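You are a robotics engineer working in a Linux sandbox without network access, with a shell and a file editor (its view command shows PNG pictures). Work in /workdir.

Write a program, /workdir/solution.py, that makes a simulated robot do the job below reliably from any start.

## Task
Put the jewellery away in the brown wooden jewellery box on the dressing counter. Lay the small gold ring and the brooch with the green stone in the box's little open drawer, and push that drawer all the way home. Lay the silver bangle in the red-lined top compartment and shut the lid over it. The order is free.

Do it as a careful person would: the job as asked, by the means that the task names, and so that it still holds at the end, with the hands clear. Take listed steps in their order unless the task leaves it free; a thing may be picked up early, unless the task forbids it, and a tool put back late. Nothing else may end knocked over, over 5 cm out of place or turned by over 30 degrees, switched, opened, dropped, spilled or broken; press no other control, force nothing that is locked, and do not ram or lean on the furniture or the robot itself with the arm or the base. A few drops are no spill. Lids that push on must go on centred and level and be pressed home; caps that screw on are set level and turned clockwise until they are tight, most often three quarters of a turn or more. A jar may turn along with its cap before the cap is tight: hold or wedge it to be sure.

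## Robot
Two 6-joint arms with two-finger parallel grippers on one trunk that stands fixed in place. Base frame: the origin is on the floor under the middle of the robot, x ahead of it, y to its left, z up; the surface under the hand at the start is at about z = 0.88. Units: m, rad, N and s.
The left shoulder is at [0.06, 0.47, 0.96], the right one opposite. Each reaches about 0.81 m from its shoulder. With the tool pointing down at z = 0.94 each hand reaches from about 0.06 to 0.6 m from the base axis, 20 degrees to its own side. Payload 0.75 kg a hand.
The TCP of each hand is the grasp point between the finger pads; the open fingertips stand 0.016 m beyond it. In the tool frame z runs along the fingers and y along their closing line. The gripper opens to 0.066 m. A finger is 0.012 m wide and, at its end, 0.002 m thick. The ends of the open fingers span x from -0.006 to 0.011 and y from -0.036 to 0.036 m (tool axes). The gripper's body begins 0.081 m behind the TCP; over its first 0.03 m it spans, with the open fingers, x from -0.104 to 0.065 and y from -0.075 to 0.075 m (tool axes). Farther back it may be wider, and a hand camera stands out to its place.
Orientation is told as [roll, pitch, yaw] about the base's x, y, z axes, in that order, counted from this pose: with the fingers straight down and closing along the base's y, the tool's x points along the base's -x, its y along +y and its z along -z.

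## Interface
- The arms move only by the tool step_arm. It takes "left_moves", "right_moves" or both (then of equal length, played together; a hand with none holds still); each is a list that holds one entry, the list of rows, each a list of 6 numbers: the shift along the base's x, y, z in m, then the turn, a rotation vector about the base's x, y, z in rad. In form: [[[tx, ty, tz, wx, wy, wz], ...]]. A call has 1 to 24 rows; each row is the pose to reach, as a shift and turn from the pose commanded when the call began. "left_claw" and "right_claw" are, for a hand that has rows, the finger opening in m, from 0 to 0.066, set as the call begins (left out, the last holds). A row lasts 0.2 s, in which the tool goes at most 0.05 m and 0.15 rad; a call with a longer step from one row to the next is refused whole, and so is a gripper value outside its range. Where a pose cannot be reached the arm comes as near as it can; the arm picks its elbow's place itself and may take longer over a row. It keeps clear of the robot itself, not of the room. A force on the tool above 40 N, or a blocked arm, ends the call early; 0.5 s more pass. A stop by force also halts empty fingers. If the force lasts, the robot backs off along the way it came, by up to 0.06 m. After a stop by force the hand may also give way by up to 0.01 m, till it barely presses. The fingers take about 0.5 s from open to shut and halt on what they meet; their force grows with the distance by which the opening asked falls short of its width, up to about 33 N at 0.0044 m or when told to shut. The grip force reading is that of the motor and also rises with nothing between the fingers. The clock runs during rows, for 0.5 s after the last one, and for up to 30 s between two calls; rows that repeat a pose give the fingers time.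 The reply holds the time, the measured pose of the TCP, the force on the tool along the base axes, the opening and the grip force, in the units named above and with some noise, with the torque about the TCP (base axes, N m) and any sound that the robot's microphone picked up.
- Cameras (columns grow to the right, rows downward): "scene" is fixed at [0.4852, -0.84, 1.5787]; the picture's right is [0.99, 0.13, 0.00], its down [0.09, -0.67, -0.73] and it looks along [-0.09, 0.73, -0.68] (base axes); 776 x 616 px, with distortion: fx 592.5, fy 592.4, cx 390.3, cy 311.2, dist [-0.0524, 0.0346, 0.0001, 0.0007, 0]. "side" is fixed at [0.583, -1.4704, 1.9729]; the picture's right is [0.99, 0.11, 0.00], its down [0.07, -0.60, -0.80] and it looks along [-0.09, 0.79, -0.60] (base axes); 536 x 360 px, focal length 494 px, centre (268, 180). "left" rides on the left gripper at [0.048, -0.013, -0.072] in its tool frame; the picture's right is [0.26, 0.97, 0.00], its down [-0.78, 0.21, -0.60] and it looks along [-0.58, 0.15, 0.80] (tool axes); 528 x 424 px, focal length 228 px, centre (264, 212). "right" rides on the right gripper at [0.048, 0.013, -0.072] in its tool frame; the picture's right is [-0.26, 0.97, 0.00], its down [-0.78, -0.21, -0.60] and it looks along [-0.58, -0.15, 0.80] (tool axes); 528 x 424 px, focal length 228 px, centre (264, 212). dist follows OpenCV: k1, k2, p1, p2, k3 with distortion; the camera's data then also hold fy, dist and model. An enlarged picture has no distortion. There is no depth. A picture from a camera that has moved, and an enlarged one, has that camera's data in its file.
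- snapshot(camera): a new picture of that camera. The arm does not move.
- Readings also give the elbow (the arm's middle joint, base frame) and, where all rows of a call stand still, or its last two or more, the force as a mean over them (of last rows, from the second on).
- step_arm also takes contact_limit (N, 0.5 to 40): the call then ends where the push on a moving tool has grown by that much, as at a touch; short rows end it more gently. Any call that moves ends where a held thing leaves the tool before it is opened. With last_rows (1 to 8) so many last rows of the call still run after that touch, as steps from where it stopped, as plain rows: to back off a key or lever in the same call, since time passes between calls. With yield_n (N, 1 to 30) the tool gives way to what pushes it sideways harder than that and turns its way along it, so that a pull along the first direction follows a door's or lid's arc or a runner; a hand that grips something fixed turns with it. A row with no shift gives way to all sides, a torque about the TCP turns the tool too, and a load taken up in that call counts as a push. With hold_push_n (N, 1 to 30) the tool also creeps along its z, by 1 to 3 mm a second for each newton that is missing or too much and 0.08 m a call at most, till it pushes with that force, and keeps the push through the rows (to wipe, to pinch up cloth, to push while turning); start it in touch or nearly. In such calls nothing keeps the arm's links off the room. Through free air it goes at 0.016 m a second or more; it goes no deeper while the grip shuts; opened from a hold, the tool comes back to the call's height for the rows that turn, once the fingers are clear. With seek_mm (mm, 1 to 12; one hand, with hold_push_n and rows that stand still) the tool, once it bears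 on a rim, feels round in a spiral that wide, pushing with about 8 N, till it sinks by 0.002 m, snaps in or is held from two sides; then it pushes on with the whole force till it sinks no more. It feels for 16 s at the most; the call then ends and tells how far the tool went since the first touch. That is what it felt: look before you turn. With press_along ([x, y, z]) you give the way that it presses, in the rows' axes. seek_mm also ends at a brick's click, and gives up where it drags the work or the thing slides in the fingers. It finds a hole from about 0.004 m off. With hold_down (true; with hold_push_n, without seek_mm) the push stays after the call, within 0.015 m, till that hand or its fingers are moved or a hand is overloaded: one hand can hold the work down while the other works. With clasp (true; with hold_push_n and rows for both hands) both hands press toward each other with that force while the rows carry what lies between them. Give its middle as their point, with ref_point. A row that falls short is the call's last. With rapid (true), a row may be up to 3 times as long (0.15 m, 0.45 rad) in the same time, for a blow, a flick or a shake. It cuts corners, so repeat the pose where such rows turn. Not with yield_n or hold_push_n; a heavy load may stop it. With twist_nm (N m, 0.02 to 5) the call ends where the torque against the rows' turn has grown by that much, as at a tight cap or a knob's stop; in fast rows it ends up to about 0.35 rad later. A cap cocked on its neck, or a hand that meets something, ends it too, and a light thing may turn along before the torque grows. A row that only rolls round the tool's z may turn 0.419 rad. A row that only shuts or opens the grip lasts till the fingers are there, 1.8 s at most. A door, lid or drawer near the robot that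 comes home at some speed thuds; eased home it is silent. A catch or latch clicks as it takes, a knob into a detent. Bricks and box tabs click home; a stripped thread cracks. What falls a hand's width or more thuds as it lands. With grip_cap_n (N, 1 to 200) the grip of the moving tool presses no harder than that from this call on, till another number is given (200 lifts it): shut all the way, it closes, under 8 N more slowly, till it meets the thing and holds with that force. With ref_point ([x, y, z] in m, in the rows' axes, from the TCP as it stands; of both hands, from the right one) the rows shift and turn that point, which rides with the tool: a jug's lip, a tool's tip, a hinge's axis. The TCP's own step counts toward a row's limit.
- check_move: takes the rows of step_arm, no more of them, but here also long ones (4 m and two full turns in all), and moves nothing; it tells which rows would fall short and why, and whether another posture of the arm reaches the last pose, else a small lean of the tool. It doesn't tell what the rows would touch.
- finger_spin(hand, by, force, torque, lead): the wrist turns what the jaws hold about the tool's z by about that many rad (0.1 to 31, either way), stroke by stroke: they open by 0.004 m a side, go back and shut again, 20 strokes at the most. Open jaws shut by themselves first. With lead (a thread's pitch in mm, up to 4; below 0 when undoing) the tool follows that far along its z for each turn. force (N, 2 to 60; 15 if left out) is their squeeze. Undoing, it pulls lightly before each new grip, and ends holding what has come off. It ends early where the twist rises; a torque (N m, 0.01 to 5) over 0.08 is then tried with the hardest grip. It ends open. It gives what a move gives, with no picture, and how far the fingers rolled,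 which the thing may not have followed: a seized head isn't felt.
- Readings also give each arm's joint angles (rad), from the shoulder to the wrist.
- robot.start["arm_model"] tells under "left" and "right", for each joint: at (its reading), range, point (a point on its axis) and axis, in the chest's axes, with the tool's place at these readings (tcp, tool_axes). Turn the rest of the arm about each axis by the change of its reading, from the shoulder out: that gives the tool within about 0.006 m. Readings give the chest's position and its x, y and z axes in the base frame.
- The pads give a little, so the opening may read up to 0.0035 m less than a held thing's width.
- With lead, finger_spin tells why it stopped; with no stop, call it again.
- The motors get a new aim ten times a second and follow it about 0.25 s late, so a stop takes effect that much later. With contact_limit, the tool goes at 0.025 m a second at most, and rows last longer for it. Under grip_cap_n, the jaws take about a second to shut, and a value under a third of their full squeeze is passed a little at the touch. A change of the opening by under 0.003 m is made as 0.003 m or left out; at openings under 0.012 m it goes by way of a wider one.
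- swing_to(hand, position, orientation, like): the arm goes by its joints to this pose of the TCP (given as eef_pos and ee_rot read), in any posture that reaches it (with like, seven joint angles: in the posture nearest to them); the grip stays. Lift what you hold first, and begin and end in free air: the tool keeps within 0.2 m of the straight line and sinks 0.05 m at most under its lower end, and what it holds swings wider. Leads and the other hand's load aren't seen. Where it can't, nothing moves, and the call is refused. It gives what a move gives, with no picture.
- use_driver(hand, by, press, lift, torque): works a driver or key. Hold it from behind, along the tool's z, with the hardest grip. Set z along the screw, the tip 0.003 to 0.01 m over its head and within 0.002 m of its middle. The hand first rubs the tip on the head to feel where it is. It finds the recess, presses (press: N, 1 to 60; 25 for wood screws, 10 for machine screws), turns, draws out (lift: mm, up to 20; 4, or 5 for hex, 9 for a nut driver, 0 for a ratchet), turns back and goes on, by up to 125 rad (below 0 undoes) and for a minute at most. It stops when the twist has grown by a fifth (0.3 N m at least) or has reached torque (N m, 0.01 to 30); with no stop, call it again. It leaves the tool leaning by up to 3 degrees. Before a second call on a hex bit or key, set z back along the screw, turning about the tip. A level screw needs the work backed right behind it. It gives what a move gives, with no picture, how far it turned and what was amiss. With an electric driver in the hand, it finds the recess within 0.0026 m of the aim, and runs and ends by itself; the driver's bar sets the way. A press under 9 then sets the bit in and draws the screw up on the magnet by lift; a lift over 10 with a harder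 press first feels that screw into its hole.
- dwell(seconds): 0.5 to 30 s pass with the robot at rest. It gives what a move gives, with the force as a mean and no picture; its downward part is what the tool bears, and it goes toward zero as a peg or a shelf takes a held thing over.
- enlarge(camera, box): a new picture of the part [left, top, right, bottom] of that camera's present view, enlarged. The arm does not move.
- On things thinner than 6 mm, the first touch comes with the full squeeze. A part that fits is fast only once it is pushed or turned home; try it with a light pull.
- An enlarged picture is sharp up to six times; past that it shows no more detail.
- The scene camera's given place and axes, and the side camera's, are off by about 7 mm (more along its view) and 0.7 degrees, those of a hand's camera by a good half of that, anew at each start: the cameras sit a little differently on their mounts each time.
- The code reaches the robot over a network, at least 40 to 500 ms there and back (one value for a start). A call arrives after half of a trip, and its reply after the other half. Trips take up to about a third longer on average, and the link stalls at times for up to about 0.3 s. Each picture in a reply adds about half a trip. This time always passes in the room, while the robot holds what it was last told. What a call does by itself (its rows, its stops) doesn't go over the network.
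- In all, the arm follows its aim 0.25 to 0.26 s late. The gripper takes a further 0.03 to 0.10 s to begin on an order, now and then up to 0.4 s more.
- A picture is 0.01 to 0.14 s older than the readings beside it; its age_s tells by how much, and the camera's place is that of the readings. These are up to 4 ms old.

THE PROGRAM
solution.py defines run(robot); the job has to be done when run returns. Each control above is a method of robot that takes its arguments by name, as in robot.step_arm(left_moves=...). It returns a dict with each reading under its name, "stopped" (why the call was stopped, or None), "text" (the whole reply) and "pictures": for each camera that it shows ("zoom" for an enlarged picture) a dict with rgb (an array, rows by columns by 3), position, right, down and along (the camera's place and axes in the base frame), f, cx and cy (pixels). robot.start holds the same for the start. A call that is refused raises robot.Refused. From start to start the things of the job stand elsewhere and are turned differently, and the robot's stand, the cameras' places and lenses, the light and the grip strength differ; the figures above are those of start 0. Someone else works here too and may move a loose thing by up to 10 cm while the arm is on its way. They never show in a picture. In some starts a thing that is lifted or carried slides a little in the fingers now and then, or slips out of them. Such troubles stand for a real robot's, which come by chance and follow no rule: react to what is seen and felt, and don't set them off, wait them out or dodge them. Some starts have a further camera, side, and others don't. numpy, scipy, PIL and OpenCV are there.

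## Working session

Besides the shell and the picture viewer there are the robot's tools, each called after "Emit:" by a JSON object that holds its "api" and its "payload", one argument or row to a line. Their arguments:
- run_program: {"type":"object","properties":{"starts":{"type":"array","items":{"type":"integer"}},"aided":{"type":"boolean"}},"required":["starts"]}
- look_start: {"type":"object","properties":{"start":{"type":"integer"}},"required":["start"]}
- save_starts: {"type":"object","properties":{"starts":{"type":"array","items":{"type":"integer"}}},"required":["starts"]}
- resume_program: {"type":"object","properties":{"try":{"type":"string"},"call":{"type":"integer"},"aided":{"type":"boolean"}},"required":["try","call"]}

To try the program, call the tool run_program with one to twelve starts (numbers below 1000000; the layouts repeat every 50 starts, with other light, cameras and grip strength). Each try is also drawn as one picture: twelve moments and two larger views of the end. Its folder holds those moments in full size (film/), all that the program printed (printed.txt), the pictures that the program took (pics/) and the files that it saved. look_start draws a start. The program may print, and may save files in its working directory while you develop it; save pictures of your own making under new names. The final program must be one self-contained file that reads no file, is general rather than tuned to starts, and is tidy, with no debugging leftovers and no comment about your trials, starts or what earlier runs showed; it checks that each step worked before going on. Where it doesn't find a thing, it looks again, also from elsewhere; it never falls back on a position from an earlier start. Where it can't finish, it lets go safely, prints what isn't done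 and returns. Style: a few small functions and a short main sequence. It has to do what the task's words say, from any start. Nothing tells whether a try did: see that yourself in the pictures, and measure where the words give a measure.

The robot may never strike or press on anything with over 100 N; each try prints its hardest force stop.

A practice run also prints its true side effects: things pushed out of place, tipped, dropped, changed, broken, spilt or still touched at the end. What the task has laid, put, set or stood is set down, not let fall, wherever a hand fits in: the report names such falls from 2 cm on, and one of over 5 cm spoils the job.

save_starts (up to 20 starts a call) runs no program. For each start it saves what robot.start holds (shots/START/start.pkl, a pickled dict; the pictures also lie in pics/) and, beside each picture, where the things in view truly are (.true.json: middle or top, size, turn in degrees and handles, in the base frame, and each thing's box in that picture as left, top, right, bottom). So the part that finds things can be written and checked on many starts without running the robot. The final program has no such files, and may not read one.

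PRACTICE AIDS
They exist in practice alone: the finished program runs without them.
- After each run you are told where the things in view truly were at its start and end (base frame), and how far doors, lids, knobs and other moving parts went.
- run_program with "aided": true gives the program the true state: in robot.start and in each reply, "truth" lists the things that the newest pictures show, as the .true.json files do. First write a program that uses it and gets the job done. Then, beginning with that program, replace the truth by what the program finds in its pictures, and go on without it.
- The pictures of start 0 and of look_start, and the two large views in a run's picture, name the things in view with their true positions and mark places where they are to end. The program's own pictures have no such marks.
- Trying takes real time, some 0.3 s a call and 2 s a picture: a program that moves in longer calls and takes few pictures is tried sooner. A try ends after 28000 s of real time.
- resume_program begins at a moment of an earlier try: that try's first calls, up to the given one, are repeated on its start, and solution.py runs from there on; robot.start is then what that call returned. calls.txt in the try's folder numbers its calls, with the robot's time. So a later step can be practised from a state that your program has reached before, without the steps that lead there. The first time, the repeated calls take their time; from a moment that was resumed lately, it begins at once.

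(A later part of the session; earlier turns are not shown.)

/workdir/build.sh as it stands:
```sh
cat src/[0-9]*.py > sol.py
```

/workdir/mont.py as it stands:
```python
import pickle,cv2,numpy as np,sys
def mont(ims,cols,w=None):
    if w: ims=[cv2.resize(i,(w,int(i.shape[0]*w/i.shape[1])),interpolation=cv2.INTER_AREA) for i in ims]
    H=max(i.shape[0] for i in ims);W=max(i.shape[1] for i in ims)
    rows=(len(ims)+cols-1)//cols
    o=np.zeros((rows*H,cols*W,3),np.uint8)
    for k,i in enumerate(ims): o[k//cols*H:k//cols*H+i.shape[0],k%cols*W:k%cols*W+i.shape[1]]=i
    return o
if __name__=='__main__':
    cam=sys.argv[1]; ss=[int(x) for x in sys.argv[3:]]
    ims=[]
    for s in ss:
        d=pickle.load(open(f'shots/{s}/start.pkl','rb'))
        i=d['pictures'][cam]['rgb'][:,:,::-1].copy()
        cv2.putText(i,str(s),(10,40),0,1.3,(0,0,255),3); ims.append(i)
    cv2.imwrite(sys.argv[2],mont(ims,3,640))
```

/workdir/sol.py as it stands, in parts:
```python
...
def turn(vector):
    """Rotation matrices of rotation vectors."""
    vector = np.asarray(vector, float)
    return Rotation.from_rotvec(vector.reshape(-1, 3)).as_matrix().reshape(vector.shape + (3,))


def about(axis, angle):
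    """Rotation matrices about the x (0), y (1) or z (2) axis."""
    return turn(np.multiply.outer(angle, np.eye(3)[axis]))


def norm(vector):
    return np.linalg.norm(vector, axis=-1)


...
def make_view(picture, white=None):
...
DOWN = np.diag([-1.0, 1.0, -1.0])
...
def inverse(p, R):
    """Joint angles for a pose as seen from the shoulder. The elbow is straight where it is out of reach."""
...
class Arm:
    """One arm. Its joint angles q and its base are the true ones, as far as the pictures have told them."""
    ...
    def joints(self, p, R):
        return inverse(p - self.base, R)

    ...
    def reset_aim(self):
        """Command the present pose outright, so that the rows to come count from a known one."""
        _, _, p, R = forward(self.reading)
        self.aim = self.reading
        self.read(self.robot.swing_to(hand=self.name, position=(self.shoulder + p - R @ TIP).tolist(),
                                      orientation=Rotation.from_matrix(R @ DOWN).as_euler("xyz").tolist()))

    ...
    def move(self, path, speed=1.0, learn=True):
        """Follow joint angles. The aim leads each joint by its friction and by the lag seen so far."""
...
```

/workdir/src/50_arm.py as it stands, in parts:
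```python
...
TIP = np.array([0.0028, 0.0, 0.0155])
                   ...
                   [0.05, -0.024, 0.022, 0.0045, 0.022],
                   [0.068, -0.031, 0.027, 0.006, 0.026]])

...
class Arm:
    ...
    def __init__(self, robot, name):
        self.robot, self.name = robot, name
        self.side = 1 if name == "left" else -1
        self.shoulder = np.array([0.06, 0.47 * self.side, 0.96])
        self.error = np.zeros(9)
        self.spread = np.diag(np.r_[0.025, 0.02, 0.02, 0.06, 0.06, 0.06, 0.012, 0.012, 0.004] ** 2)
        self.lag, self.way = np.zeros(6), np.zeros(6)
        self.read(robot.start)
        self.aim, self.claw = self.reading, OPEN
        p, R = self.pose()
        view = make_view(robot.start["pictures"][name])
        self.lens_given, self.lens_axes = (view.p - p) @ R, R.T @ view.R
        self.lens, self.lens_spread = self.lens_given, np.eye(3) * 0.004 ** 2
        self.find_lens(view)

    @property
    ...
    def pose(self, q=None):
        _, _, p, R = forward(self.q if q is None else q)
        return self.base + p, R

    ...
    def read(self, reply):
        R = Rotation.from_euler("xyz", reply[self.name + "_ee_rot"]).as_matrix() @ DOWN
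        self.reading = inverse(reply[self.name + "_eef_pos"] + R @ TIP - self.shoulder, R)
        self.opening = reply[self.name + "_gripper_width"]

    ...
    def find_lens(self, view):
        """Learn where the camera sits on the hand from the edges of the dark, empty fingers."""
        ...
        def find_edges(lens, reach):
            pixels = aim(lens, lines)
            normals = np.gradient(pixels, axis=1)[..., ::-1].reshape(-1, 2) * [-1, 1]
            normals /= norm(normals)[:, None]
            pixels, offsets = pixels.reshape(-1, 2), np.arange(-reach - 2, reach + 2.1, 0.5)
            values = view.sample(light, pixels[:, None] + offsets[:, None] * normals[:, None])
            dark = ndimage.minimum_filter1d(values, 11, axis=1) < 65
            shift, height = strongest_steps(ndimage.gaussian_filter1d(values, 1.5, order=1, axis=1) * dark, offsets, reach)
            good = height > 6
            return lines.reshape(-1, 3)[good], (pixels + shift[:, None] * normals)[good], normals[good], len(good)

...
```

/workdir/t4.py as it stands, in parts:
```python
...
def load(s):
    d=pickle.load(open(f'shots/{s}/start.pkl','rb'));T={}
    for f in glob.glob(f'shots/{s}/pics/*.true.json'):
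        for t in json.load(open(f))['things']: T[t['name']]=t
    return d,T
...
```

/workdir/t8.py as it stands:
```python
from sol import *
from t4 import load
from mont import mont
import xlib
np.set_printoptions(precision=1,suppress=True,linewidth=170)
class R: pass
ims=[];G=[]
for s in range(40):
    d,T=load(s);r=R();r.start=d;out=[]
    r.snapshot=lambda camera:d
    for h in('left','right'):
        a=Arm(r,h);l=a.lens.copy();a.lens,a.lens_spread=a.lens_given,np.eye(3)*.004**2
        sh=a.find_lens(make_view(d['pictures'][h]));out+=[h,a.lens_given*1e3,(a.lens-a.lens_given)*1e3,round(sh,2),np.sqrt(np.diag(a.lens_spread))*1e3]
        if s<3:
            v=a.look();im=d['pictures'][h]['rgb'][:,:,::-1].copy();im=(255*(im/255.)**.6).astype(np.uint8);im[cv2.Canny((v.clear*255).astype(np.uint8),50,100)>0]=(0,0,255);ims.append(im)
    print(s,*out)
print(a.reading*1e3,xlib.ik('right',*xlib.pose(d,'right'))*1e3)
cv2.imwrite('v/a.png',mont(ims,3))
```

View /workdir/v/a.png

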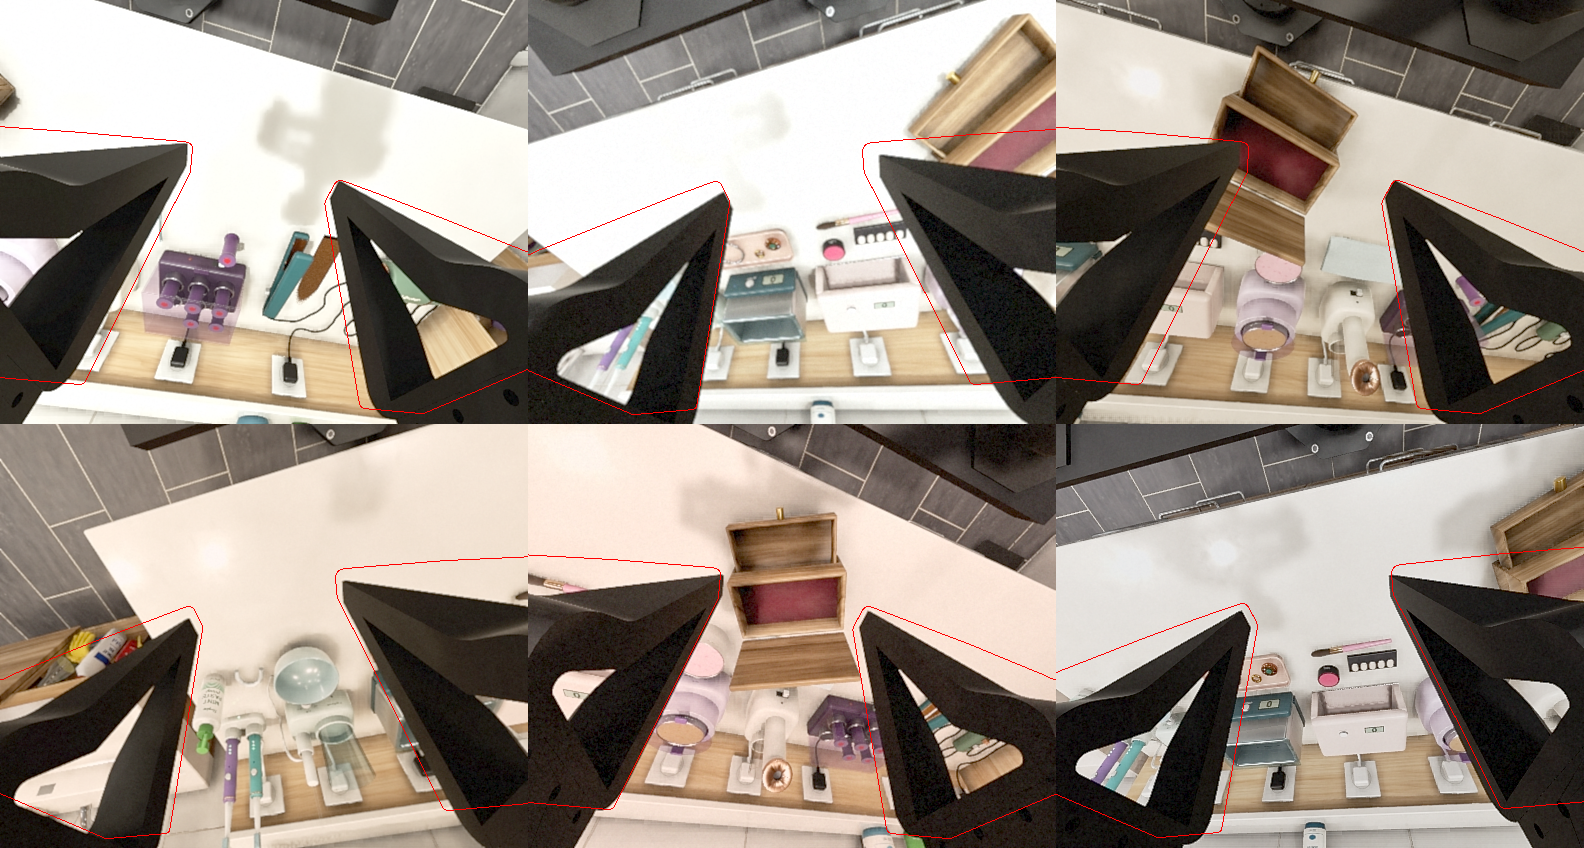

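```bash
cd /workdir; python3 - <<'E'
import re
p='src/50_arm.py';s=open(p).read()
s=s.replace('''        p, R = self.pose()
        view = make_view(robot.start["pictures"][name])
        self.lens_given, self.lens_axes = (view.p - p) @ R, R.T @ view.R
        self.lens, self.lens_spread = self.lens_given, np.eye(3) * 0.004 ** 2
        self.find_lens(view)
''','''        self.lens_given = np.array([0.0483, -0.0125 * self.side, -0.0729]) - TIP
        self.lens_axes = about(2, -0.2593 * self.side) @ about(1, -0.6397) @ about(2, np.pi / 2)
        self.lens, self.lens_spread = self.lens_given, np.eye(3) * 0.004 ** 2
        self.find_lens(make_view(robot.start["pictures"][name]))
''').replace(".reshape(-1, 2) * [-1, 1]",".reshape(-1, 2) * [1, -1]")
s=s.replace('''                   [0.068, -0.031, 0.027, 0.006, 0.026]])''','''                   [0.068, -0.031, 0.027, 0.006, 0.026],
                   [0.085, -0.031, 0.027, 0.0, 0.026]])''')
open(p,'w').write(s)
E
sh build.sh; sed -i 's/h,a.lens_given\*1e3,/h,/' t8.py; python3 t8.py
```

```text
0 left [-1.1  0.5 -1.4] 0.97 [0.3 0.2 0.7] right [ 2.8 -3.3  3. ] 0.99 [0.3 0.2 0.7]
1 left [-1.7  1.5 -0.6] 0.71 [0.3 0.3 0.9] right [ 2.8 -0.   3. ] 0.99 [0.3 0.2 0.7]
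2 left [ 2.4 -2.3 -3.6] 1.0 [0.3 0.2 0.8] right [ 1.6  2.6 -2.1] 1.0 [0.4 0.2 0.8]
3 left [-3.4 -0.9  0.9] 1.0 [0.3 0.2 0.7] right [-5.5  0.2 -0.8] 1.0 [0.3 0.2 0.7]
4 left [-1.4 -1.6 -2.7] 0.72 [0.4 0.4 1.1] right [-2.8 -2.2  3.9] 1.0 [0.3 0.2 0.6]
5 left [0.5 2.  0.8] 0.94 [0.3 0.2 0.7] right [-1.  -0.3 -3.9] 0.86 [0.4 0.2 0.7]
6 left [ 2.2 -1.6 -5.3] 0.99 [0.3 0.2 0.8] right [-1.7  1.  -7.1] 1.0 [0.3 0.2 0.9]
7 left [ 0.1 -2.6 -2.8] 0.97 [0.4 0.2 0.8] right [ 3.2  0.8 -2. ] 0.99 [0.4 0.2 0.8]
8 left [ 0.4 -4.9 -1.4] 0.88 [0.4 0.2 0.8] right [ 4.   3.4 -1.5] 0.96 [0.4 0.3 0.9]
9 left [0.1 5.1 1.3] 0.93 [0.3 0.2 0.7] right [ 5.9 -0.8 -6.2] 1.0 [0.4 0.2 0.9]
10 left [-0.   2.   2.9] 1.0 [0.3 0.2 0.6] right [2.4 2.2 3.5] 0.96 [0.4 0.2 0.7]
11 left [0.9 1.4 0.2] 0.58 [0.4 0.4 1. ] right [-1.5  2.6 -0.3] 0.96 [0.3 0.2 0.7]
12 left [1.4 1.  4.2] 0.94 [0.3 0.2 0.7] right [ 4.6  1.4 -5.4] 0.94 [0.4 0.3 0.9]
13 left [ 6.3 -0.6 -3.9] 1.0 [0.4 0.2 0.8] right [-1.5 -0.3 -2.8] 0.97 [0.3 0.2 0.7]
14 left [ 0.7 -1.5 -0.9] 0.94 [0.4 0.2 0.7] right [1.5 4.  0.2] 0.83 [0.4 0.3 0.8]
15 left [-4.5 -2.7  1.4] 0.97 [0.3 0.2 0.7] right [ 1.2 -0.7  1.7] 0.82 [0.3 0.2 0.8]
16 left [0. 0. 0.] 0.5 [4. 4. 4.] right [ 6.1  5.  -5.1] 0.97 [0.4 0.3 1.1]
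17 left [ 3.4  0.3 -2.3] 0.67 [0.9 0.9 2.3] right [0. 0. 0.] 0.46 [4. 4. 4.]
18 left [-1.5 -1.   3.1] 0.9 [0.3 0.2 0.7] right [-4.6  0.7  3.3] 0.97 [0.4 0.2 0.9]
19 left [ 2.  -1.7 -6.4] 0.97 [0.4 0.3 0.9] right [-1.  -0.1  2.4] 0.94 [0.4 0.2 0.9]
20 left [0.9 2.  3.6] 0.92 [0.4 0.2 0.8] right [ 2.6 -0.6 -0. ] 0.99 [0.3 0.2 0.7]
21 left [-0.2  0.6 -0.3] 0.96 [0.3 0.2 0.7] right [ 1.3 -0.6  2.9] 0.97 [0.3 0.2 0.7]
22 left [-0.7 -1.5 -4.2] 0.99 [0.3 0.2 0.7] right [-1.4 -0.1  0.1] 0.81 [0.4 0.2 0.7]
23 left [ 2.9 -2.8 -1.9] 0.61 [0.5 0.4 1. ] right [-0.3  4.   1.1] 0.85 [0.4 0.2 0.7]
24 left [0. 0. 0.] 0.4 [4. 4. 4.] right [ 4.3  0.2 -5.1] 0.97 [0.4 0.2 0.8]
25 left [ 3.7 -3.2 -1.5] 0.92 [0.4 0.2 0.8] right [ 0.3  4.2 -3. ] 0.72 [0.4 0.2 1.2]
26 left [ 1.4  2.3 -0.8] 0.9 [0.4 0.3 0.8] right [2.2 3.3 1.6] 0.97 [0.3 0.2 0.7]
27 left [-4.5  3.2  2.2] 0.96 [0.3 0.2 0.7] right [ 1.3  0.3 -2.7] 1.0 [0.3 0.2 0.7]
28 left [-4.1 -0.4  0.5] 1.0 [0.3 0.3 0.8] right [-2.9 -0.4  1.1] 1.0 [0.3 0.2 0.7]
29 left [-2.7  0.2 -1.1] 0.61 [0.4 0.3 0.9] right [1.6 1.1 0.4] 0.92 [0.3 0.2 0.7]
30 left [0. 0. 0.] 0.5 [4. 4. 4.] right [-0.9 -4.3 -1.8] 1.0 [0.4 0.2 0.7]
31 left [-1.8  1.2 -0.3] 0.99 [0.3 0.2 0.7] right [ 1.9 -2.7 -1.1] 0.97 [0.3 0.2 0.8]
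32 left [3.7 1.  3.1] 0.78 [0.4 0.3 1. ] right [-2.3  2.5  1.8] 0.97 [0.4 0.2 0.9]
33 left [-0.4 -4.8 -0.2] 1.0 [0.3 0.2 0.7] right [ 2.1  0.3 -2.4] 0.96 [0.4 0.2 0.7]
34 left [-1.2 -0.1 -0.5] 1.0 [0.3 0.2 0.7] right [ 1.8 -4.5  0.8] 1.0 [0.4 0.2 0.7]
35 left [ 0.2  0.6 -4.3] 0.88 [0.4 0.2 1. ] right [-7.8  0.6  4.3] 0.79 [0.3 0.2 0.7]
36 left [0.1 5.2 0.1] 0.85 [0.5 0.3 0.8] right [-4.5  2.6  0.2] 1.0 [0.3 0.2 0.7]
37 left [-1.6  4.1  2.7] 0.96 [0.3 0.2 0.7] right [-1.   3.8 -0.6] 1.0 [0.3 0.2 0.7]
38 left [-1.1 -1.6 -4.6] 0.96 [0.3 0.2 0.8] right [-5.2 -0.4  5. ] 1.0 [0.3 0.2 0.6]
39 left [ 2.  -1.9 -2.8] 0.93 [0.3 0.2 0.8] right [-4.5  3.1  5.6] 0.96 [0.3 0.2 0.6]
[ 869.3  347.9  854.     0.9 1949.5  869.6] [ 869.3  152.  1049.9    0.9 1949.5  869.6]
```

View /workdir/v/a.png

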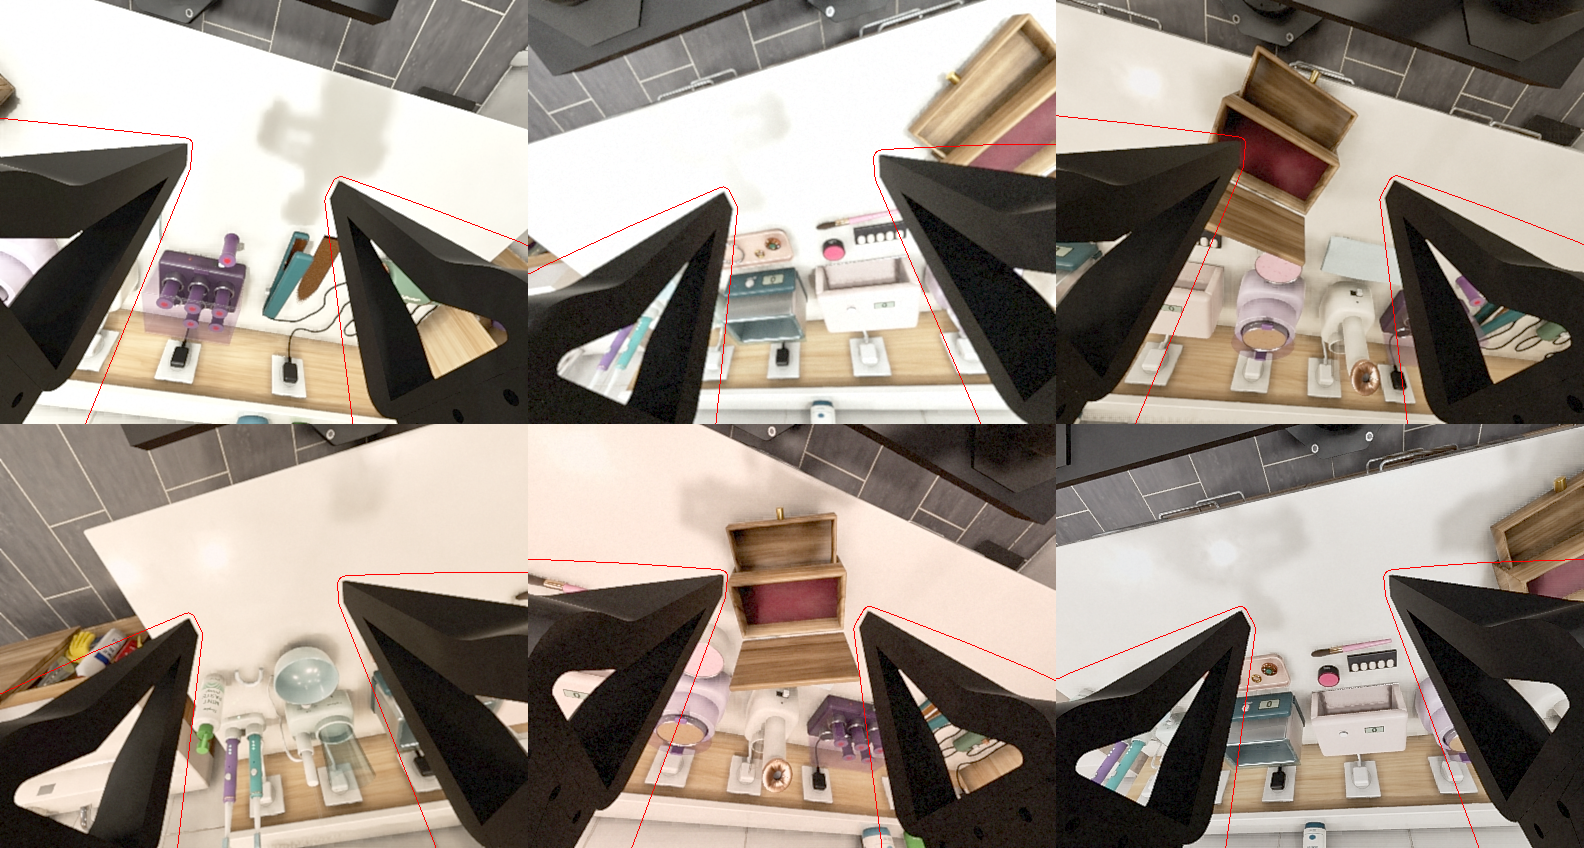

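```bash
cd /workdir; cat > dev.py <<'E'
"""development harness: logs every call so a run can be replayed offline"""
import pickle,zlib,time,numpy as np
class Logged:
    def __init__(s,robot):
        s._r=robot;s.start=robot.start;s.Refused=robot.Refused;s._f=open('calls.pkl','wb');s.n=0;s.last=robot.start;s.truth={}
        s._put('start',{},robot.start)
    def _put(s,name,kw,o):
        pickle.dump((name,kw,o),s._f);s._f.flush()
        if isinstance(o,dict):
            if 'clock' in o: s.last=o
            for t in o.get('truth') or []: s.truth[t['name']]=t
    def __getattr__(s,name):
        f=getattr(s._r,name)
        def call(**kw):
            try:o=f(**kw)
            except s.Refused as e:
                s._put(name,kw,str(e));raise
            s.n+=1;s._put(name,kw,o);return o
        return call
def calls(run):
    f=open(f'/workdir/runs/{run}/calls.pkl','rb');out=[]
    while True:
        try:out.append(pickle.load(f))
        except EOFError:return out
class End(BaseException):pass
class Replay:
    class Refused(Exception):pass
    def __init__(s,run):
        s.c=calls(run);s.start=s.c[0][2];s.n=0;s.last=s.start;s.truth={t['name']:t for t in s.start.get('truth') or []}
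    def __getattr__(s,name):
        def call(**kw):
            s.n+=1
            if s.n>=len(s.c) or s.c[s.n][0]!=name: raise End(f'{s.n} {name}')
            o=s.c[s.n][2]
            if isinstance(o,str): raise s.Refused(o)
            if 'clock' in o: s.last=o
            for t in o.get('truth') or []: s.truth[t['name']]=t
            return o
        return call
E
cat > solution.py <<'E'
import sys; sys.path.insert(0,'/workdir')
from sol import *
from dev import Logged
def run(robot):
    np.set_printoptions(precision=1,suppress=True,linewidth=170)
    r=Logged(robot); rng=np.random.default_rng(1)
    a=Arm(r,'right'); b=Arm(r,'left')
    q0=a.q;a.reset_aim();print('sync',(a.q-q0)*1e3,r.last['text'][:100])
    q0=b.q;b.reset_aim();print('sync',(b.q-q0)*1e3)
    b.move([np.array([.7,-.4,1.9,0,1.6,0])]);print(b.pose()[0]*1e3,b.lag*1e3)
    def rep(tag,p,R):
        print(tag,'e',(a.pose()[0]-p)*1e3,'dq',(a.q-a.joints(p,R))*1e3,'w',a.way.astype(int),'F',np.array(r.last['right_contact_force']).round())
    R=about(2,.3)@about(1,-.4)@DOWN
    for p in([.42,-.35,.99],[.42,-.35,.96],[.425,-.345,.96],[.42,-.35,.95],[.42,-.35,.94],[.417,-.35,.94],[.42,-.35,.98]):
        p=np.array(p)
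        for k in range(3):
            a.move([a.joints(p,R)],1 if norm(a.pose()[0]-p)>.1 else .4);rep(k,p,R)
    for bend in(.8,.6,.5,.4,.3,.2):
        q=np.array([.75,1.25-bend/2,bend,0,1.3,0.]);p,R=a.pose(q)
        try:
            for k in range(2):
                a.move([q],.7);rep((bend,(p*1e3).round()),p,R)
        except Trouble as t: print(t)
        print(r.last['text'][:60].replace('\n',' '))
E

```

```text
(no output)
```

Emit:
{"api": "run_program", "payload": {
  "starts": [7,28],
  "aided": true
}}

```text
start 7: the program ran to its end; ended at 46 s after 36 calls; force stops 0; side effects: none; picture: runs/006_start7/film.png
truly, at the start (base frame, m): ring middle [0.525, -0.245, 0.887], turned 180.0 degrees; jewel box drawer top [0.371, 0.172, 0.891], turned 106.0 degrees; brooch middle [0.502, -0.207, 0.887], turned -160.0 degrees; jewellery box drawer middle [0.372, 0.172, 0.895], slid to 0.06 (shut 0.0, open 0.06); bangle middle [0.51, -0.31, 0.888], turned -180.0 degrees; jewel box top [0.31, 0.154, 0.919], turned 106.0 degrees; jewellery box lid middle [0.264, 0.141, 1.0], turned to 85.0 degrees (shut 0.0, open 85.0); jewellery box middle [0.31, 0.154, 0.914], turned 106.0 degrees; toothpaste pump pump middle [0.515, -0.677, 1.027], slid to -0.0 (shut 0.0, open 0.012); rinse bowl middle [0.518, -0.495, 0.91], turned -180.0 degrees; wax pot middle [0.515, 0.18, 0.908], turned -90.0 degrees; toothpaste pump middle [0.52, -0.68, 0.943], turned -120.0 degrees; gel brush middle [0.472, -0.03, 0.888], turned -178.0 degrees; night guard middle [0.532, -0.605, 0.885], turned -100.0 degrees; nail tip card middle [0.518, 0.01, 0.885], turned -90.0 degrees; wax warmer dial middle [0.572, 0.18, 0.91], turned to 0.0 degrees (shut 0.0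, open 120.0)
truly, at the end (base frame, m): ring middle [0.525, -0.245, 0.887], turned 180.0 degrees; jewel box drawer top [0.371, 0.172, 0.891], turned 106.0 degrees; brooch middle [0.502, -0.207, 0.887], turned -160.0 degrees; jewellery box drawer middle [0.372, 0.172, 0.895], slid to 0.06 (shut 0.0, open 0.06); bangle middle [0.51, -0.31, 0.888], turned -180.0 degrees; jewel box top [0.31, 0.154, 0.919], turned 106.0 degrees; jewellery box lid middle [0.264, 0.141, 1.0], turned to 85.0 degrees (shut 0.0, open 85.0); nail tip card middle [0.518, 0.01, 0.885], turned -90.0 degrees; nail gel pot middle [0.54, -0.085, 0.891], turned 180.0 degrees; nail lamp button middle [0.64, -0.07, 0.969], slid to -0.0 (shut 0.0, open 0.003); gel brush middle [0.472, -0.03, 0.888], turned -178.0 degrees; nail lamp middle [0.67, -0.035, 0.924], turned -90.0 degrees; wax warmer dial middle [0.572, 0.18, 0.91], turned to 0.0 degrees (shut 0.0, open 120.0); wax pot middle [0.515, 0.18, 0.908], turned -90.0 degrees; wax pot middle [0.664, 0.18, 0.967], turned -90.0 degrees; wax warmer lid middle [0.662, 0.18, 1.004], turned to -0.0 degrees (shut 0.0, open 105.0)
truly, parts that move: jewellery box drawer slides from 0 (shut) to 60 (open) mm: 60 at the start, 60 to 60 on the way, 60 at the end; jewellery box lid turns from 0 (shut) to 85 (open) degrees: 85 at the start, 85 to 85 on the way, 85 at the end; toothpaste pump pump slides from 0 (shut) to 12 (open) mm: -0 at the start, -0 to -0 on the way, -0 at the end; wax warmer dial turns from 0 (shut) to 120 (open) degrees: 0 at the start, 0 to 0 on the way, 0 at the end; water flosser dial turns from 0 (shut) to 120 (open) degrees: 0 at the start, 0 to 0 on the way, 0 at the end; ultrasonic cleaner lid turns from 0 (shut) to 105 (open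) degrees: -0 at the start, -0 to -0 on the way, -0 at the end; nail lamp button slides from 0 (shut) to 3 (open) mm: -0 at the start, -0 to -0 on the way, -0 at the end; wax warmer lid turns from 0 (shut) to 105 (open) degrees: -0 at the start, -0 to -0 on the way, -0 at the end
-8.2] w [-1 -1  1  1 -1 -1] F [14.  6.  0.]
1 e [ 1.7 -3.6  1.7] dq [ -3.3  -0.8  -5.4 -18.2   6.9  16.7] w [-1 -1 -1 -1  1  1] F [  2.  -1. -10.]
2 e [-0.8  3.9 -0.4] dq [  0.7  -1.5   5.4  25.5 -11.4 -22. ] w [ 1 -1  1  1 -1 -1] F [13.  4.  1.]
0 e [ 0.1 -2.9 -0.1] dq [  0.8   2.9  -5.1 -18.4  11.8  13.2] w [-1 -1 -1 -1  1  1] F [ 1.  1. -9.]
1 e [-1.1  1.  -0.5] dq [-1.1 -3.7  6.3 10.1 -5.9 -3.8] w [-1 -1  1  1 -1 -1] F [15.  5.  3.]
2 e [ 1.1 -3.4  2.3] dq [ -3.4  -4.8  -1.3 -14.    1.6   5.7] w [-1  1 -1 -1  1  1] F [-12.  -5.  -5.]
(0.8, array([475., -83., 926.])) e [-6.   4.7 -3.7] dq [ 6.2  4.5  3.4 19.2  0.8 -7.8] w [ 1  1 -1  1  1 -1] F [-19. -18.  -5.]
(0.8, array([475., -83., 926.])) e [ 3.  -2.8 -1.1] dq [ -0.8   8.2 -11.7 -17.4  10.2   8.6] w [-1 -1 -1 -1  1  1] F [-4. -3. -6.]
clock: 35.0 left_eef_pos: [0.1999, 0.5899, 1.0591] left_ee_r
(0.6, array([505., -56., 937.])) e [-0.9  1.8  1.1] dq [ -1.9 -12.4  21.7  15.2 -22.6  -6.3] w [-1  1 -1  1 -1 -1] F [-20. -18.  -4.]
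(0.6, array([505., -56., 937.])) e [ 2.1 -4.  -0.4] dq [ -2.7   1.3  -2.4 -13.1   7.7   5.6] w [-1  1 -1 -1  1  1] F [-23. -21.  -6.]
clock: 37.2 left_eef_pos: [0.1998, 0.5899, 1.0592] left_ee_r
(0.5, array([518., -43., 943.])) e [-0.   1.5  0.3] dq [ -2.   -8.9  18.2  11.6 -20.6  -9. ] w [-1  1 -1  1 -1 -1] F [-22. -21.  -6.]
(0.5, array([518., -43., 943.])) e [ 2.2 -3.8 -0.9] dq [ -1.9   6.7 -11.5 -14.8  14.4   4.8] w [-1  1 -1 -1  1  1] F [-25. -23.  -6.]
clock: 39.2 left_eef_pos: [0.1998, 0.5899, 1.0593] left_ee_r
(0.4, array([530., -32., 948.])) e [-1.3  4.3 -0. ] dq [ 2.2  2.2 -1.7 12.4 -8.8 -3.2] w [-1  1 -1  1 -1 -1] F [-22. -22.  -5.]
(0.4, array([530., -32., 948.])) e [ 0.8 -1.5 -0.7] dq [  1.6  18.3 -35.7 -12.6  30.    3.6] w [-1  1 -1 -1  1  1] F [-25. -24.  -8.]
clock: 41.3 left_eef_pos: [0.1998, 0.5898, 1.0594] left_ee_r
(0.3, array([541., -22., 954.])) e [-0.8  4.8  1. ] dq [  1.9   8.1 -15.7  13.4  -2.8  -5.5] w [-1  1 -1  1 -1 -1] F [-23. -21.  -7.]
(0.3, array([541., -22., 954.])) e [  0.8  -1.6 -14.2] dq [  1.6  10.3  22.7 -13.7 -15.4  10.8] w [-1 -1  1 -1 -1  1] F [16. 16.  0.]
clock: 43.4 left_eef_pos: [0.1995, 0.5899, 1.0596] left_ee_r
(0.2, array([551., -13., 960.])) e [-4.8  0.3 10.4] dq [ -0.2 -15.4  -5.4  17.5  20.5  -9.8] w [-1  1 -1  1  1 -1] F [-2. -0.  2.]
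(0.2, array([551., -13., 960.])) e [ 3.4 -2.8 -1.5] dq [ -2.5 -16.3  39.  -12.9 -29.1   0.7] w [-1  1  1 -1 -1  1] F [-16. -15.  -3.]
clock: 45.7 left_eef_pos: [0.1995, 0.5899, 1.0596] left_ee_r

start 28: the program ran to its end; ended at 38 s after 36 calls; force stops 0; side effects: none; picture: runs/006_start28/film.png
truly, at the start (base frame, m): ring middle [0.525, -0.245, 0.887], turned 180.0 degrees; jewel box drawer top [0.346, 0.245, 0.891], turned 107.0 degrees; brooch middle [0.502, -0.207, 0.887], turned -160.0 degrees; jewellery box drawer middle [0.347, 0.245, 0.895], slid to 0.06 (shut 0.0, open 0.06); bangle middle [0.51, -0.31, 0.888], turned -180.0 degrees; jewel box top [0.285, 0.227, 0.919], turned 107.0 degrees; jewellery box lid middle [0.239, 0.213, 1.0], turned to 85.0 degrees (shut 0.0, open 85.0); jewellery box middle [0.285, 0.227, 0.914], turned 107.0 degrees; wax pot middle [0.515, 0.18, 0.908], turned -90.0 degrees; toothpaste pump pump middle [0.515, -0.677, 1.027], slid to -0.0 (shut 0.0, open 0.012); rinse bowl middle [0.518, -0.495, 0.91], turned -180.0 degrees; wax warmer dial middle [0.572, 0.18, 0.91], turned to 0.0 degrees (shut 0.0, open 120.0); toothpaste pump middle [0.52, -0.68, 0.943], turned -120.0 degrees; face cloth middle [0.514, 0.37, 0.886], its own corners [[0.561, 0.471, 0.883], [0.56, 0.47, 0.889], [0.552, 0.273, 0.889], [0.558, 0.272, 0.883]], 54% lying open; night guard middle [0.532, -0.605, 0.885], turned -100.0 degrees; wax warmer lid middle [0.662, 0.18, 1.004], turned to -0.0 degrees (shut 0.0, open 105.0)
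truly, at the end (base frame, m): ring middle [0.525, -0.245, 0.887], turned 180.0 degrees; jewel box drawer top [0.346, 0.245, 0.891], turned 107.0 degrees; brooch middle [0.502, -0.207, 0.887], turned -160.0 degrees; jewellery box drawer middle [0.347, 0.245, 0.895], slid to 0.06 (shut 0.0, open 0.06); bangle middle [0.51, -0.31, 0.888], turned -180.0 degrees; jewel box top [0.285, 0.227, 0.919], turned 107.0 degrees; jewellery box lid middle [0.239, 0.213, 1.0], turned to 85.0 degrees (shut 0.0, open 85.0); nail lamp button middle [0.64, -0.07, 0.969], slid to -0.0 (shut 0.0, open 0.003); nail tip card middle [0.518, 0.01, 0.885], turned -90.0 degrees; nail gel pot middle [0.54, -0.085, 0.891], turned 180.0 degrees; gel brush middle [0.472, -0.03, 0.888], turned -178.0 degrees; nail lamp middle [0.67, -0.035, 0.924], turned -90.0 degrees; wax warmer dial middle [0.572, 0.18, 0.91], turned to 0.0 degrees (shut 0.0, open 120.0); wax pot middle [0.515, 0.18, 0.908], turned -90.0 degrees; wax warmer lid middle [0.662, 0.18, 1.004], turned to -0.0 degrees (shut 0.0, open 105.0); wax pot middle [0.664, 0.18, 0.967], turned -90.0 degrees
truly, parts that move: jewellery box drawer slides from 0 (shut) to 60 (open) mm: 60 at the start, 60 to 60 on the way, 60 at the end; jewellery box lid turns from 0 (shut) to 85 (open) degrees: 85 at the start, 85 to 85 on the way, 85 at the end; toothpaste pump pump slides from 0 (shut) to 12 (open) mm: -0 at the start, -0 to -0 on the way, -0 at the end; wax warmer dial turns from 0 (shut) to 120 (open) degrees: 0 at the start, 0 to 0 on the way, 0 at the end; wax warmer lid turns from 0 (shut) to 105 (open) degrees: -0 at the start, -0 to -0 on the way, -0 at the end; water flosser dial turns from 0 (shut) to 120 (open) degrees: 0 at the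 start, 0 to 0 on the way, 0 at the end; heated roller set switch slides from 0 (shut) to 12 (open) mm: -0 at the start, -0 to -0 on the way, -0 at the end; ultrasonic start button slides from 0 (shut) to 3 (open) mm: -0 at the start, -0 to -0 on the way, -0 at the end
 dq [-1.2 -1.3 -1.2 18.9 21.5 15.8] w [-1 -1  1  1  1  1] F [14.  6. -0.]
1 e [ 3.  -2.6  1.6] dq [  0.5  -2.5   1.1 -25.1 -11.2  -3.8] w [-1 -1  1 -1 -1 -1] F [11.  3.  1.]
2 e [-3.   3.  -0.2] dq [ 0.5 -2.5  1.5 24.6  7.   2.7] w [-1 -1  1  1  1  1] F [13.  5. -2.]
0 e [ 2.2 -2.1  1. ] dq [  2.7   2.6  -5.6 -22.    1.2  -7.5] w [-1 -1 -1 -1  1 -1] F [-1.  0. -9.]
1 e [-2.2  2.2 -1.7] dq [-0.3  0.8  3.2 17.3  2.1 12.8] w [-1 -1  1  1  1  1] F [16.  4.  1.]
2 e [ 1.7 -2.4  2.5] dq [ -1.1  -1.3  -6.6 -13.9   5.  -10.7] w [-1 -1 -1 -1  1 -1] F [ -1.   1. -10.]
(0.8, array([475., -83., 926.])) e [-4.2  5.4 -2.2] dq [ 4.7  5.2 -2.  20.  -1.5 -6.7] w [ 1  1 -1  1  1 -1] F [-19. -18.  -6.]
(0.8, array([475., -83., 926.])) e [ 4.2 -2.6 -2.4] dq [ -1.7   9.2  -8.5 -18.3   2.1   8.1] w [-1 -1 -1 -1  1  1] F [-3. -3. -7.]
clock: 29.4 left_eef_pos: [0.2025, 0.5919, 1.0586] left_ee_r
(0.6, array([505., -56., 937.])) e [-2.5 -1.   1.7] dq [-3.  -9.7 11.4 13.6  2.  -7.5] w [-1  1 -1  1  1 -1] F [-23. -21.  -7.]
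(0.6, array([505., -56., 937.])) e [ 1.2 -1.5  0.4] dq [  1.3  -2.3   3.2 -13.1  -2.2   5.7] w [ 1  1 -1 -1  1  1] F [-23. -22.  -5.]
clock: 31.3 left_eef_pos: [0.2025, 0.5919, 1.0586] left_ee_r
(0.5, array([518., -43., 943.])) e [-3.2  4.1 -0.2] dq [ 3.7  5.4 -9.6 13.9  5.8 -2.1] w [ 1  1 -1  1  1 -1] F [-22. -21.  -6.]
(0.5, array([518., -43., 943.])) e [ 6.2 -3.  -3.1] dq [ -3.8   2.2   8.6 -19.4 -20.4  -6.4] w [-1 -1  1 -1 -1 -1] F [20. 19.  6.]
clock: 33.0 left_eef_pos: [0.2025, 0.5919, 1.0586] left_ee_r
(0.4, array([530., -32., 948.])) e [-5.1  3.1  2.9] dq [  4.3   2.7 -16.9  14.2  21.4  14.3] w [ 1  1 -1  1  1  1] F [-27. -24.  -8.]
(0.4, array([530., -32., 948.])) e [ 5.3 -3.3 -3.3] dq [ -5.5  -0.8  14.6 -12.1 -20.3  -7.1] w [-1  1  1 -1 -1 -1] F [8. 7. 7.]
clock: 34.6 left_eef_pos: [0.2024, 0.5919, 1.0587] left_ee_r
(0.3, array([541., -22., 954.])) e [-5.4  2.6  2. ] dq [ 2.8 -6.9  5.  18.1  7.3  5.1] w [ 1  1 -1  1  1  1] F [-26. -24.  -8.]
(0.3, array([541., -22., 954.])) e [3.3 1.1 2.4] dq [  2.9  10.4 -24.2 -15.8   1.1  -7.6] w [ 1  1 -1 -1 -1 -1] F [-24. -22.  -6.]
clock: 36.2 left_eef_pos: [0.2024, 0.5918, 1.0587] left_ee_r
(0.2, array([551., -13., 960.])) e [-3.8  4.  -0.1] dq [  1.7  -9.2  19.2  20.7 -12.6   3.6] w [ 1  1 -1  1 -1  1] F [-23. -20.  -6.]
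(0.2, array([551., -13., 960.])) e [ 1.1 -3.7 -1.1] dq [  1.2  -6.5  14.3 -20.3  -0.4  -6.8] w [ 1  1 -1 -1  1 -1] F [-19. -16.  -5.]
clock: 37.8 left_eef_pos: [0.2024, 0.5918, 1.0588] left_ee_r
```

```bash
cd /workdir; head -5 runs/006_start7/printed.txt; cat > t9.py <<'E'
from sol import *
from dev import calls
import sys,matplotlib
E
python3 t9.py 2>&1 | tail -1; cat > t9.py <<'E'
from sol import *
from dev import calls
import sys
np.set_printoptions(precision=1,suppress=True,linewidth=190)
def track(run,h):
    C=calls(run);sh=np.array([.06,.47 if h=='left' else -.47,.96]);out=[];p=None
    def meas(o):
        R=Rotation.from_euler('xyz',o[h+'_ee_rot']).as_matrix()@DOWN;return np.array(o[h+'_eef_pos']),R
    Q=lambda p,R:inverse(p+R@TIP-sh,R)
    for n,kw,o in C:
        if isinstance(o,str):continue
        if n=='swing_to' and kw['hand']==h: p=np.array(kw['position']);R=Rotation.from_euler('xyz',kw['orientation']).as_matrix()@DOWN
        elif n=='step_arm' and h+'_moves' in kw:
            r=np.array(kw[h+'_moves'][0][-1]);p=p+r[:3];R=turn(r[3:])@R
        else:continue
        out.append((o['clock'],Q(p,R),Q(*meas(o)),np.array(o[h+'_joint angles']),o[h+'_contact_force'],len(kw.get(h+'_moves',[[]])[0])))
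        if o['stopped']:p,R=meas(o)
    return out
if __name__=='__main__':
  for run in sys.argv[1:]:
    T=track(run,'right')
    for a,b in zip(T,T[1:]): print('%.1f'%b[0],b[5],'daim',((b[1]-a[1])*1e3).round(),'dq',((b[2]-a[2])*1e3).round(),'lag',((b[1]-b[2])*1e3).round(),'chk',((b[2]-b[3][[0,1,3,4,5,6]]-[0,.196,-.196,0,0,0])*1e3).round())
E
python3 t9.py 006_start7
```

```text
sync [-0.  -0.3  0.3  0.   0.  -0. ] clock: 1.0
left_eef_pos: [0.2625, 0.1239, 1.1553]
left_ee_rot: [0.01, 0.005, -0.002]
left_contact_fo
sync [ 0.2  3.7 -3.2 -0.8  2.2 -0.1]
ModuleNotFoundError: No module named 'matplotlib'
7.5 6 daim [ 332.  179.  426.  -28. -998.   39.] dq [ 325.  174.  425.  -27. -985.   37.] lag [  7.   5.   0.  -1. -14.   3.] chk [ 0. -0.  0.  1.  1.  2.]
8.8 2 daim [  2. -33. -34.  39.  -2. -21.] dq [  6.   1. -18.  33.  -9. -14.] lag [  2. -29. -15.   4.  -7.  -5.] chk [-2. -2.  0.  4. -0. -2.]
10.0 2 daim [-11.  -7.  30. -44.  26.  23.] dq [-10.  -6.  13. -33.  14.   8.] lag [  1. -30.   1.  -7.   5.  10.] chk [ 0.  1. -0. -1. -1.  1.]
11.4 3 daim [  13.   55.   67.   37. -131.    2.] dq [   9.   22.   64.   32. -116.    6.] lag [  5.   3.   3.  -2. -11.   6.] chk [-1. -1.  1.  3.  0. -2.]
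12.7 2 daim [ -2.   5.   1. -44.  24. -20.] dq [  4.   7.   5. -40.   9. -18.] lag [-1.  1.  0. -6.  4.  5.] chk [ 1.  0.  0. -1. -2.  2.]
13.9 2 daim [-14.  -1. -27.  44. -25.  28.] dq [-11.   3. -12.  29. -12.  30.] lag [ -4.  -2. -15.   8.  -8.   3.] chk [ 1. -1.  1. -2. -2.  4.]
15.2 2 daim [ 22.  18. -15. -41.  29.   1.] dq [ 12.  10.  -6. -25.   9.  -3.] lag [  6.   5. -24.  -9.  11.   8.] chk [-1. -1.  1.  1. -3. -1.]
16.2 1 daim [ 2.  5. -5. 35.  0.  1.] dq [ 11.   9. -13.  14.   8.  15.] lag [ -3.   1. -16.  13.   3.  -6.] chk [ 0. -1.  2. -2. -2.  2.]
17.2 1 daim [-15.  -2.  30. -32. -27. -28.] dq [-11.   1.  11. -22. -15. -21.] lag [ -7.  -2.   3.   4.  -9. -13.] chk [ 1. -2. -0. -1. -2.  4.]
18.4 2 daim [ -8. -37.  41.  47. -31.  -7.] dq [-11. -11.  46.  47. -37. -13.] lag [ -4. -28.  -3.   4.  -3.  -7.] chk [-1.  0.  1.  2. -2. -1.]
19.4 1 daim [ 11.  -0. -30. -47.  27.  23.] dq [  1.  -0. -13. -32.  18.   5.] lag [  6. -27. -19. -11.   5.  10.] chk [-1. -0. -0.  1.  1. -1.]
20.4 1 daim [  2.   0.  30.  34. -30.   2.] dq [  5.  -1.   9.  19. -18.   7.] lag [  3. -27.   2.   4.  -7.   5.] chk [ 0. -1.  1.  1.  0. -0.]
21.8 2 daim [ -2.  41.  19. -38. -30. -20.] dq [  1.  12.  22. -30. -30. -17.] lag [ 0.  3. -1. -4. -6.  2.] chk [-1. -2.  2. -3. -2.  1.]
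23.1 2 daim [-11.   2.  -2.  42.   2.  27.] dq [-12.   4.   1.  41.  -2.  22.] lag [ 1.  1. -4. -3. -3.  8.] chk [ 0. -1.  1. -0. -1.  1.]
24.3 2 daim [ 15.  -1. -28. -46.  24. -24.] dq [ 15.   1. -17. -49.  22.  -5.] lag [  1.  -1. -14.   0.  -1. -11.] chk [ 1. -1.  0. -2. -1.  3.]
25.5 2 daim [-10. -38.  45.  47. -37.   1.] dq [ -5.  -8.  27.  42. -27.  -7.] lag [ -4. -31.   4.   5. -11.  -2.] chk [-1. -1.  1. -0. -1.  1.]
26.6 1 daim [  1.  -3. -28. -42.  27.  23.] dq [ -2.  -4.  -9. -36.  14.  25.] lag [ -1. -29. -14.  -1.   2.  -3.] chk [-0. -2.  1. -1. -1.  0.]
27.6 1 daim [ 11.   1.  29.  43. -27. -30.] dq [  4.  -1.  11.  44. -18. -39.] lag [  6. -28.   4.  -2.  -6.   5.] chk [ 2. -0.  0.  1. -2.  3.]
29.1 3 daim [ -12.  -38. -130.  -44.  170.   27.] dq [  -3.  -35. -111.  -40.  164.   28.] lag [ -3. -31. -15.  -7.   1.   4.] chk [ 0. -0.  2. -1. -3.  1.]
30.1 1 daim [ -1.  -2.  29.  43. -30. -27.] dq [ -2.  -7.  11.  29. -18. -17.] lag [ -2. -27.   2.   8. -12.  -6.] chk [-1. -0.  1.  1.  0. -0.]
31.1 1 daim [  1.  30. -30. -36.  26.  20.] dq [ -2.  -1.  -8. -24.   7.  10.] lag [  1.   4. -19.  -4.   6.   4.] chk [-1. -1.  0.  2. -2. -2.]
33.9 10 daim [  433.   818. -1026.    53.   419.   -56.] dq [  432.   824. -1022.    47.   420.   -48.] lag [  3.  -2. -23.   2.   6.  -3.] chk [ 0. -2.  1.  0. -1.  1.]
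35.0 1 daim [-13. -30.  -3. -43.  -1.  23.] dq [ -7.   4. -15. -37.   9.  16.] lag [ -3. -36. -11.  -5.  -4.   3.] chk [ 0. -1.  1. -1. -1.  2.]
36.2 2 daim [   1.  120. -191.   42.  -29.  -24.] dq [  -1.   79. -167.   33.  -33.  -15.] lag [ -2.   5. -35.   4.  -1.  -6.] chk [ 1. -0. -1. -2.  1.  3.]
37.2 1 daim [  2.  10. -17. -40.  39.  22.] dq [ -1.  14. -24. -28.  30.  12.] lag [  1.   1. -28.  -8.   8.   4.] chk [ 0. -2.  3. -1. -3.  3.]
38.2 1 daim [  2.  49. -98.  38. -27. -21.] dq [  1.  40. -79.  25. -28. -15.] lag [  2.  10. -47.   6.   9.  -2.] chk [ 1. -1.  2. -0. -4.  1.]
39.2 1 daim [  2.   7. -15. -37.  38.  24.] dq [  0.  16. -30. -26.  35.  14.] lag [  4.   2. -32.  -5.  12.   8.] chk [-1. -1.  3. -1. -2. -0.]
40.3 1 daim [  2.  45. -91.  40. -33. -21.] dq [  4.  45. -90.  27. -23.  -8.] lag [  1.   1. -32.   8.   2.  -5.] chk [ 0. -1.  2. -2. -2.  2.]
41.3 1 daim [ -2.  -2.   1. -38.  28.  19.] dq [ -1.  16. -34. -25.  39.   7.] lag [ -0. -17.   3.  -5.  -8.   8.] chk [-0. -4.  5. -1. -3.  1.]
42.3 1 daim [ -1.  35. -71.  38. -45. -20.] dq [  0.  40. -80.  26. -33.  -9.] lag [ -2. -21.  12.   7. -20.  -3.] chk [-0. -1.  0. -1. -2.  2.]
43.4 1 daim [ -2. -33.  37. -39.   2.  21.] dq [ -0.   2.  38. -27. -13.  16.] lag [ -3. -57.  10.  -5.  -6.   2.] chk [-0. -2.  2.  0. -1.  1.]
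44.7 2 daim [  -1.   68. -143.   39.   33.  -25.] dq [  -2.   24. -128.   31.   36.  -21.] lag [ -2. -13.  -4.   3.  -8.  -3.] chk [-0.  2. -5. -2.  3.  0.]
45.7 1 daim [  0.  12.  29. -42. -37.  25.] dq [ -2.  -1.  44. -30. -50.  11.] lag [ -0.   1. -20.  -8.   4.  11.] chk [-1. -4.  9.  1. -5. -1.]
```

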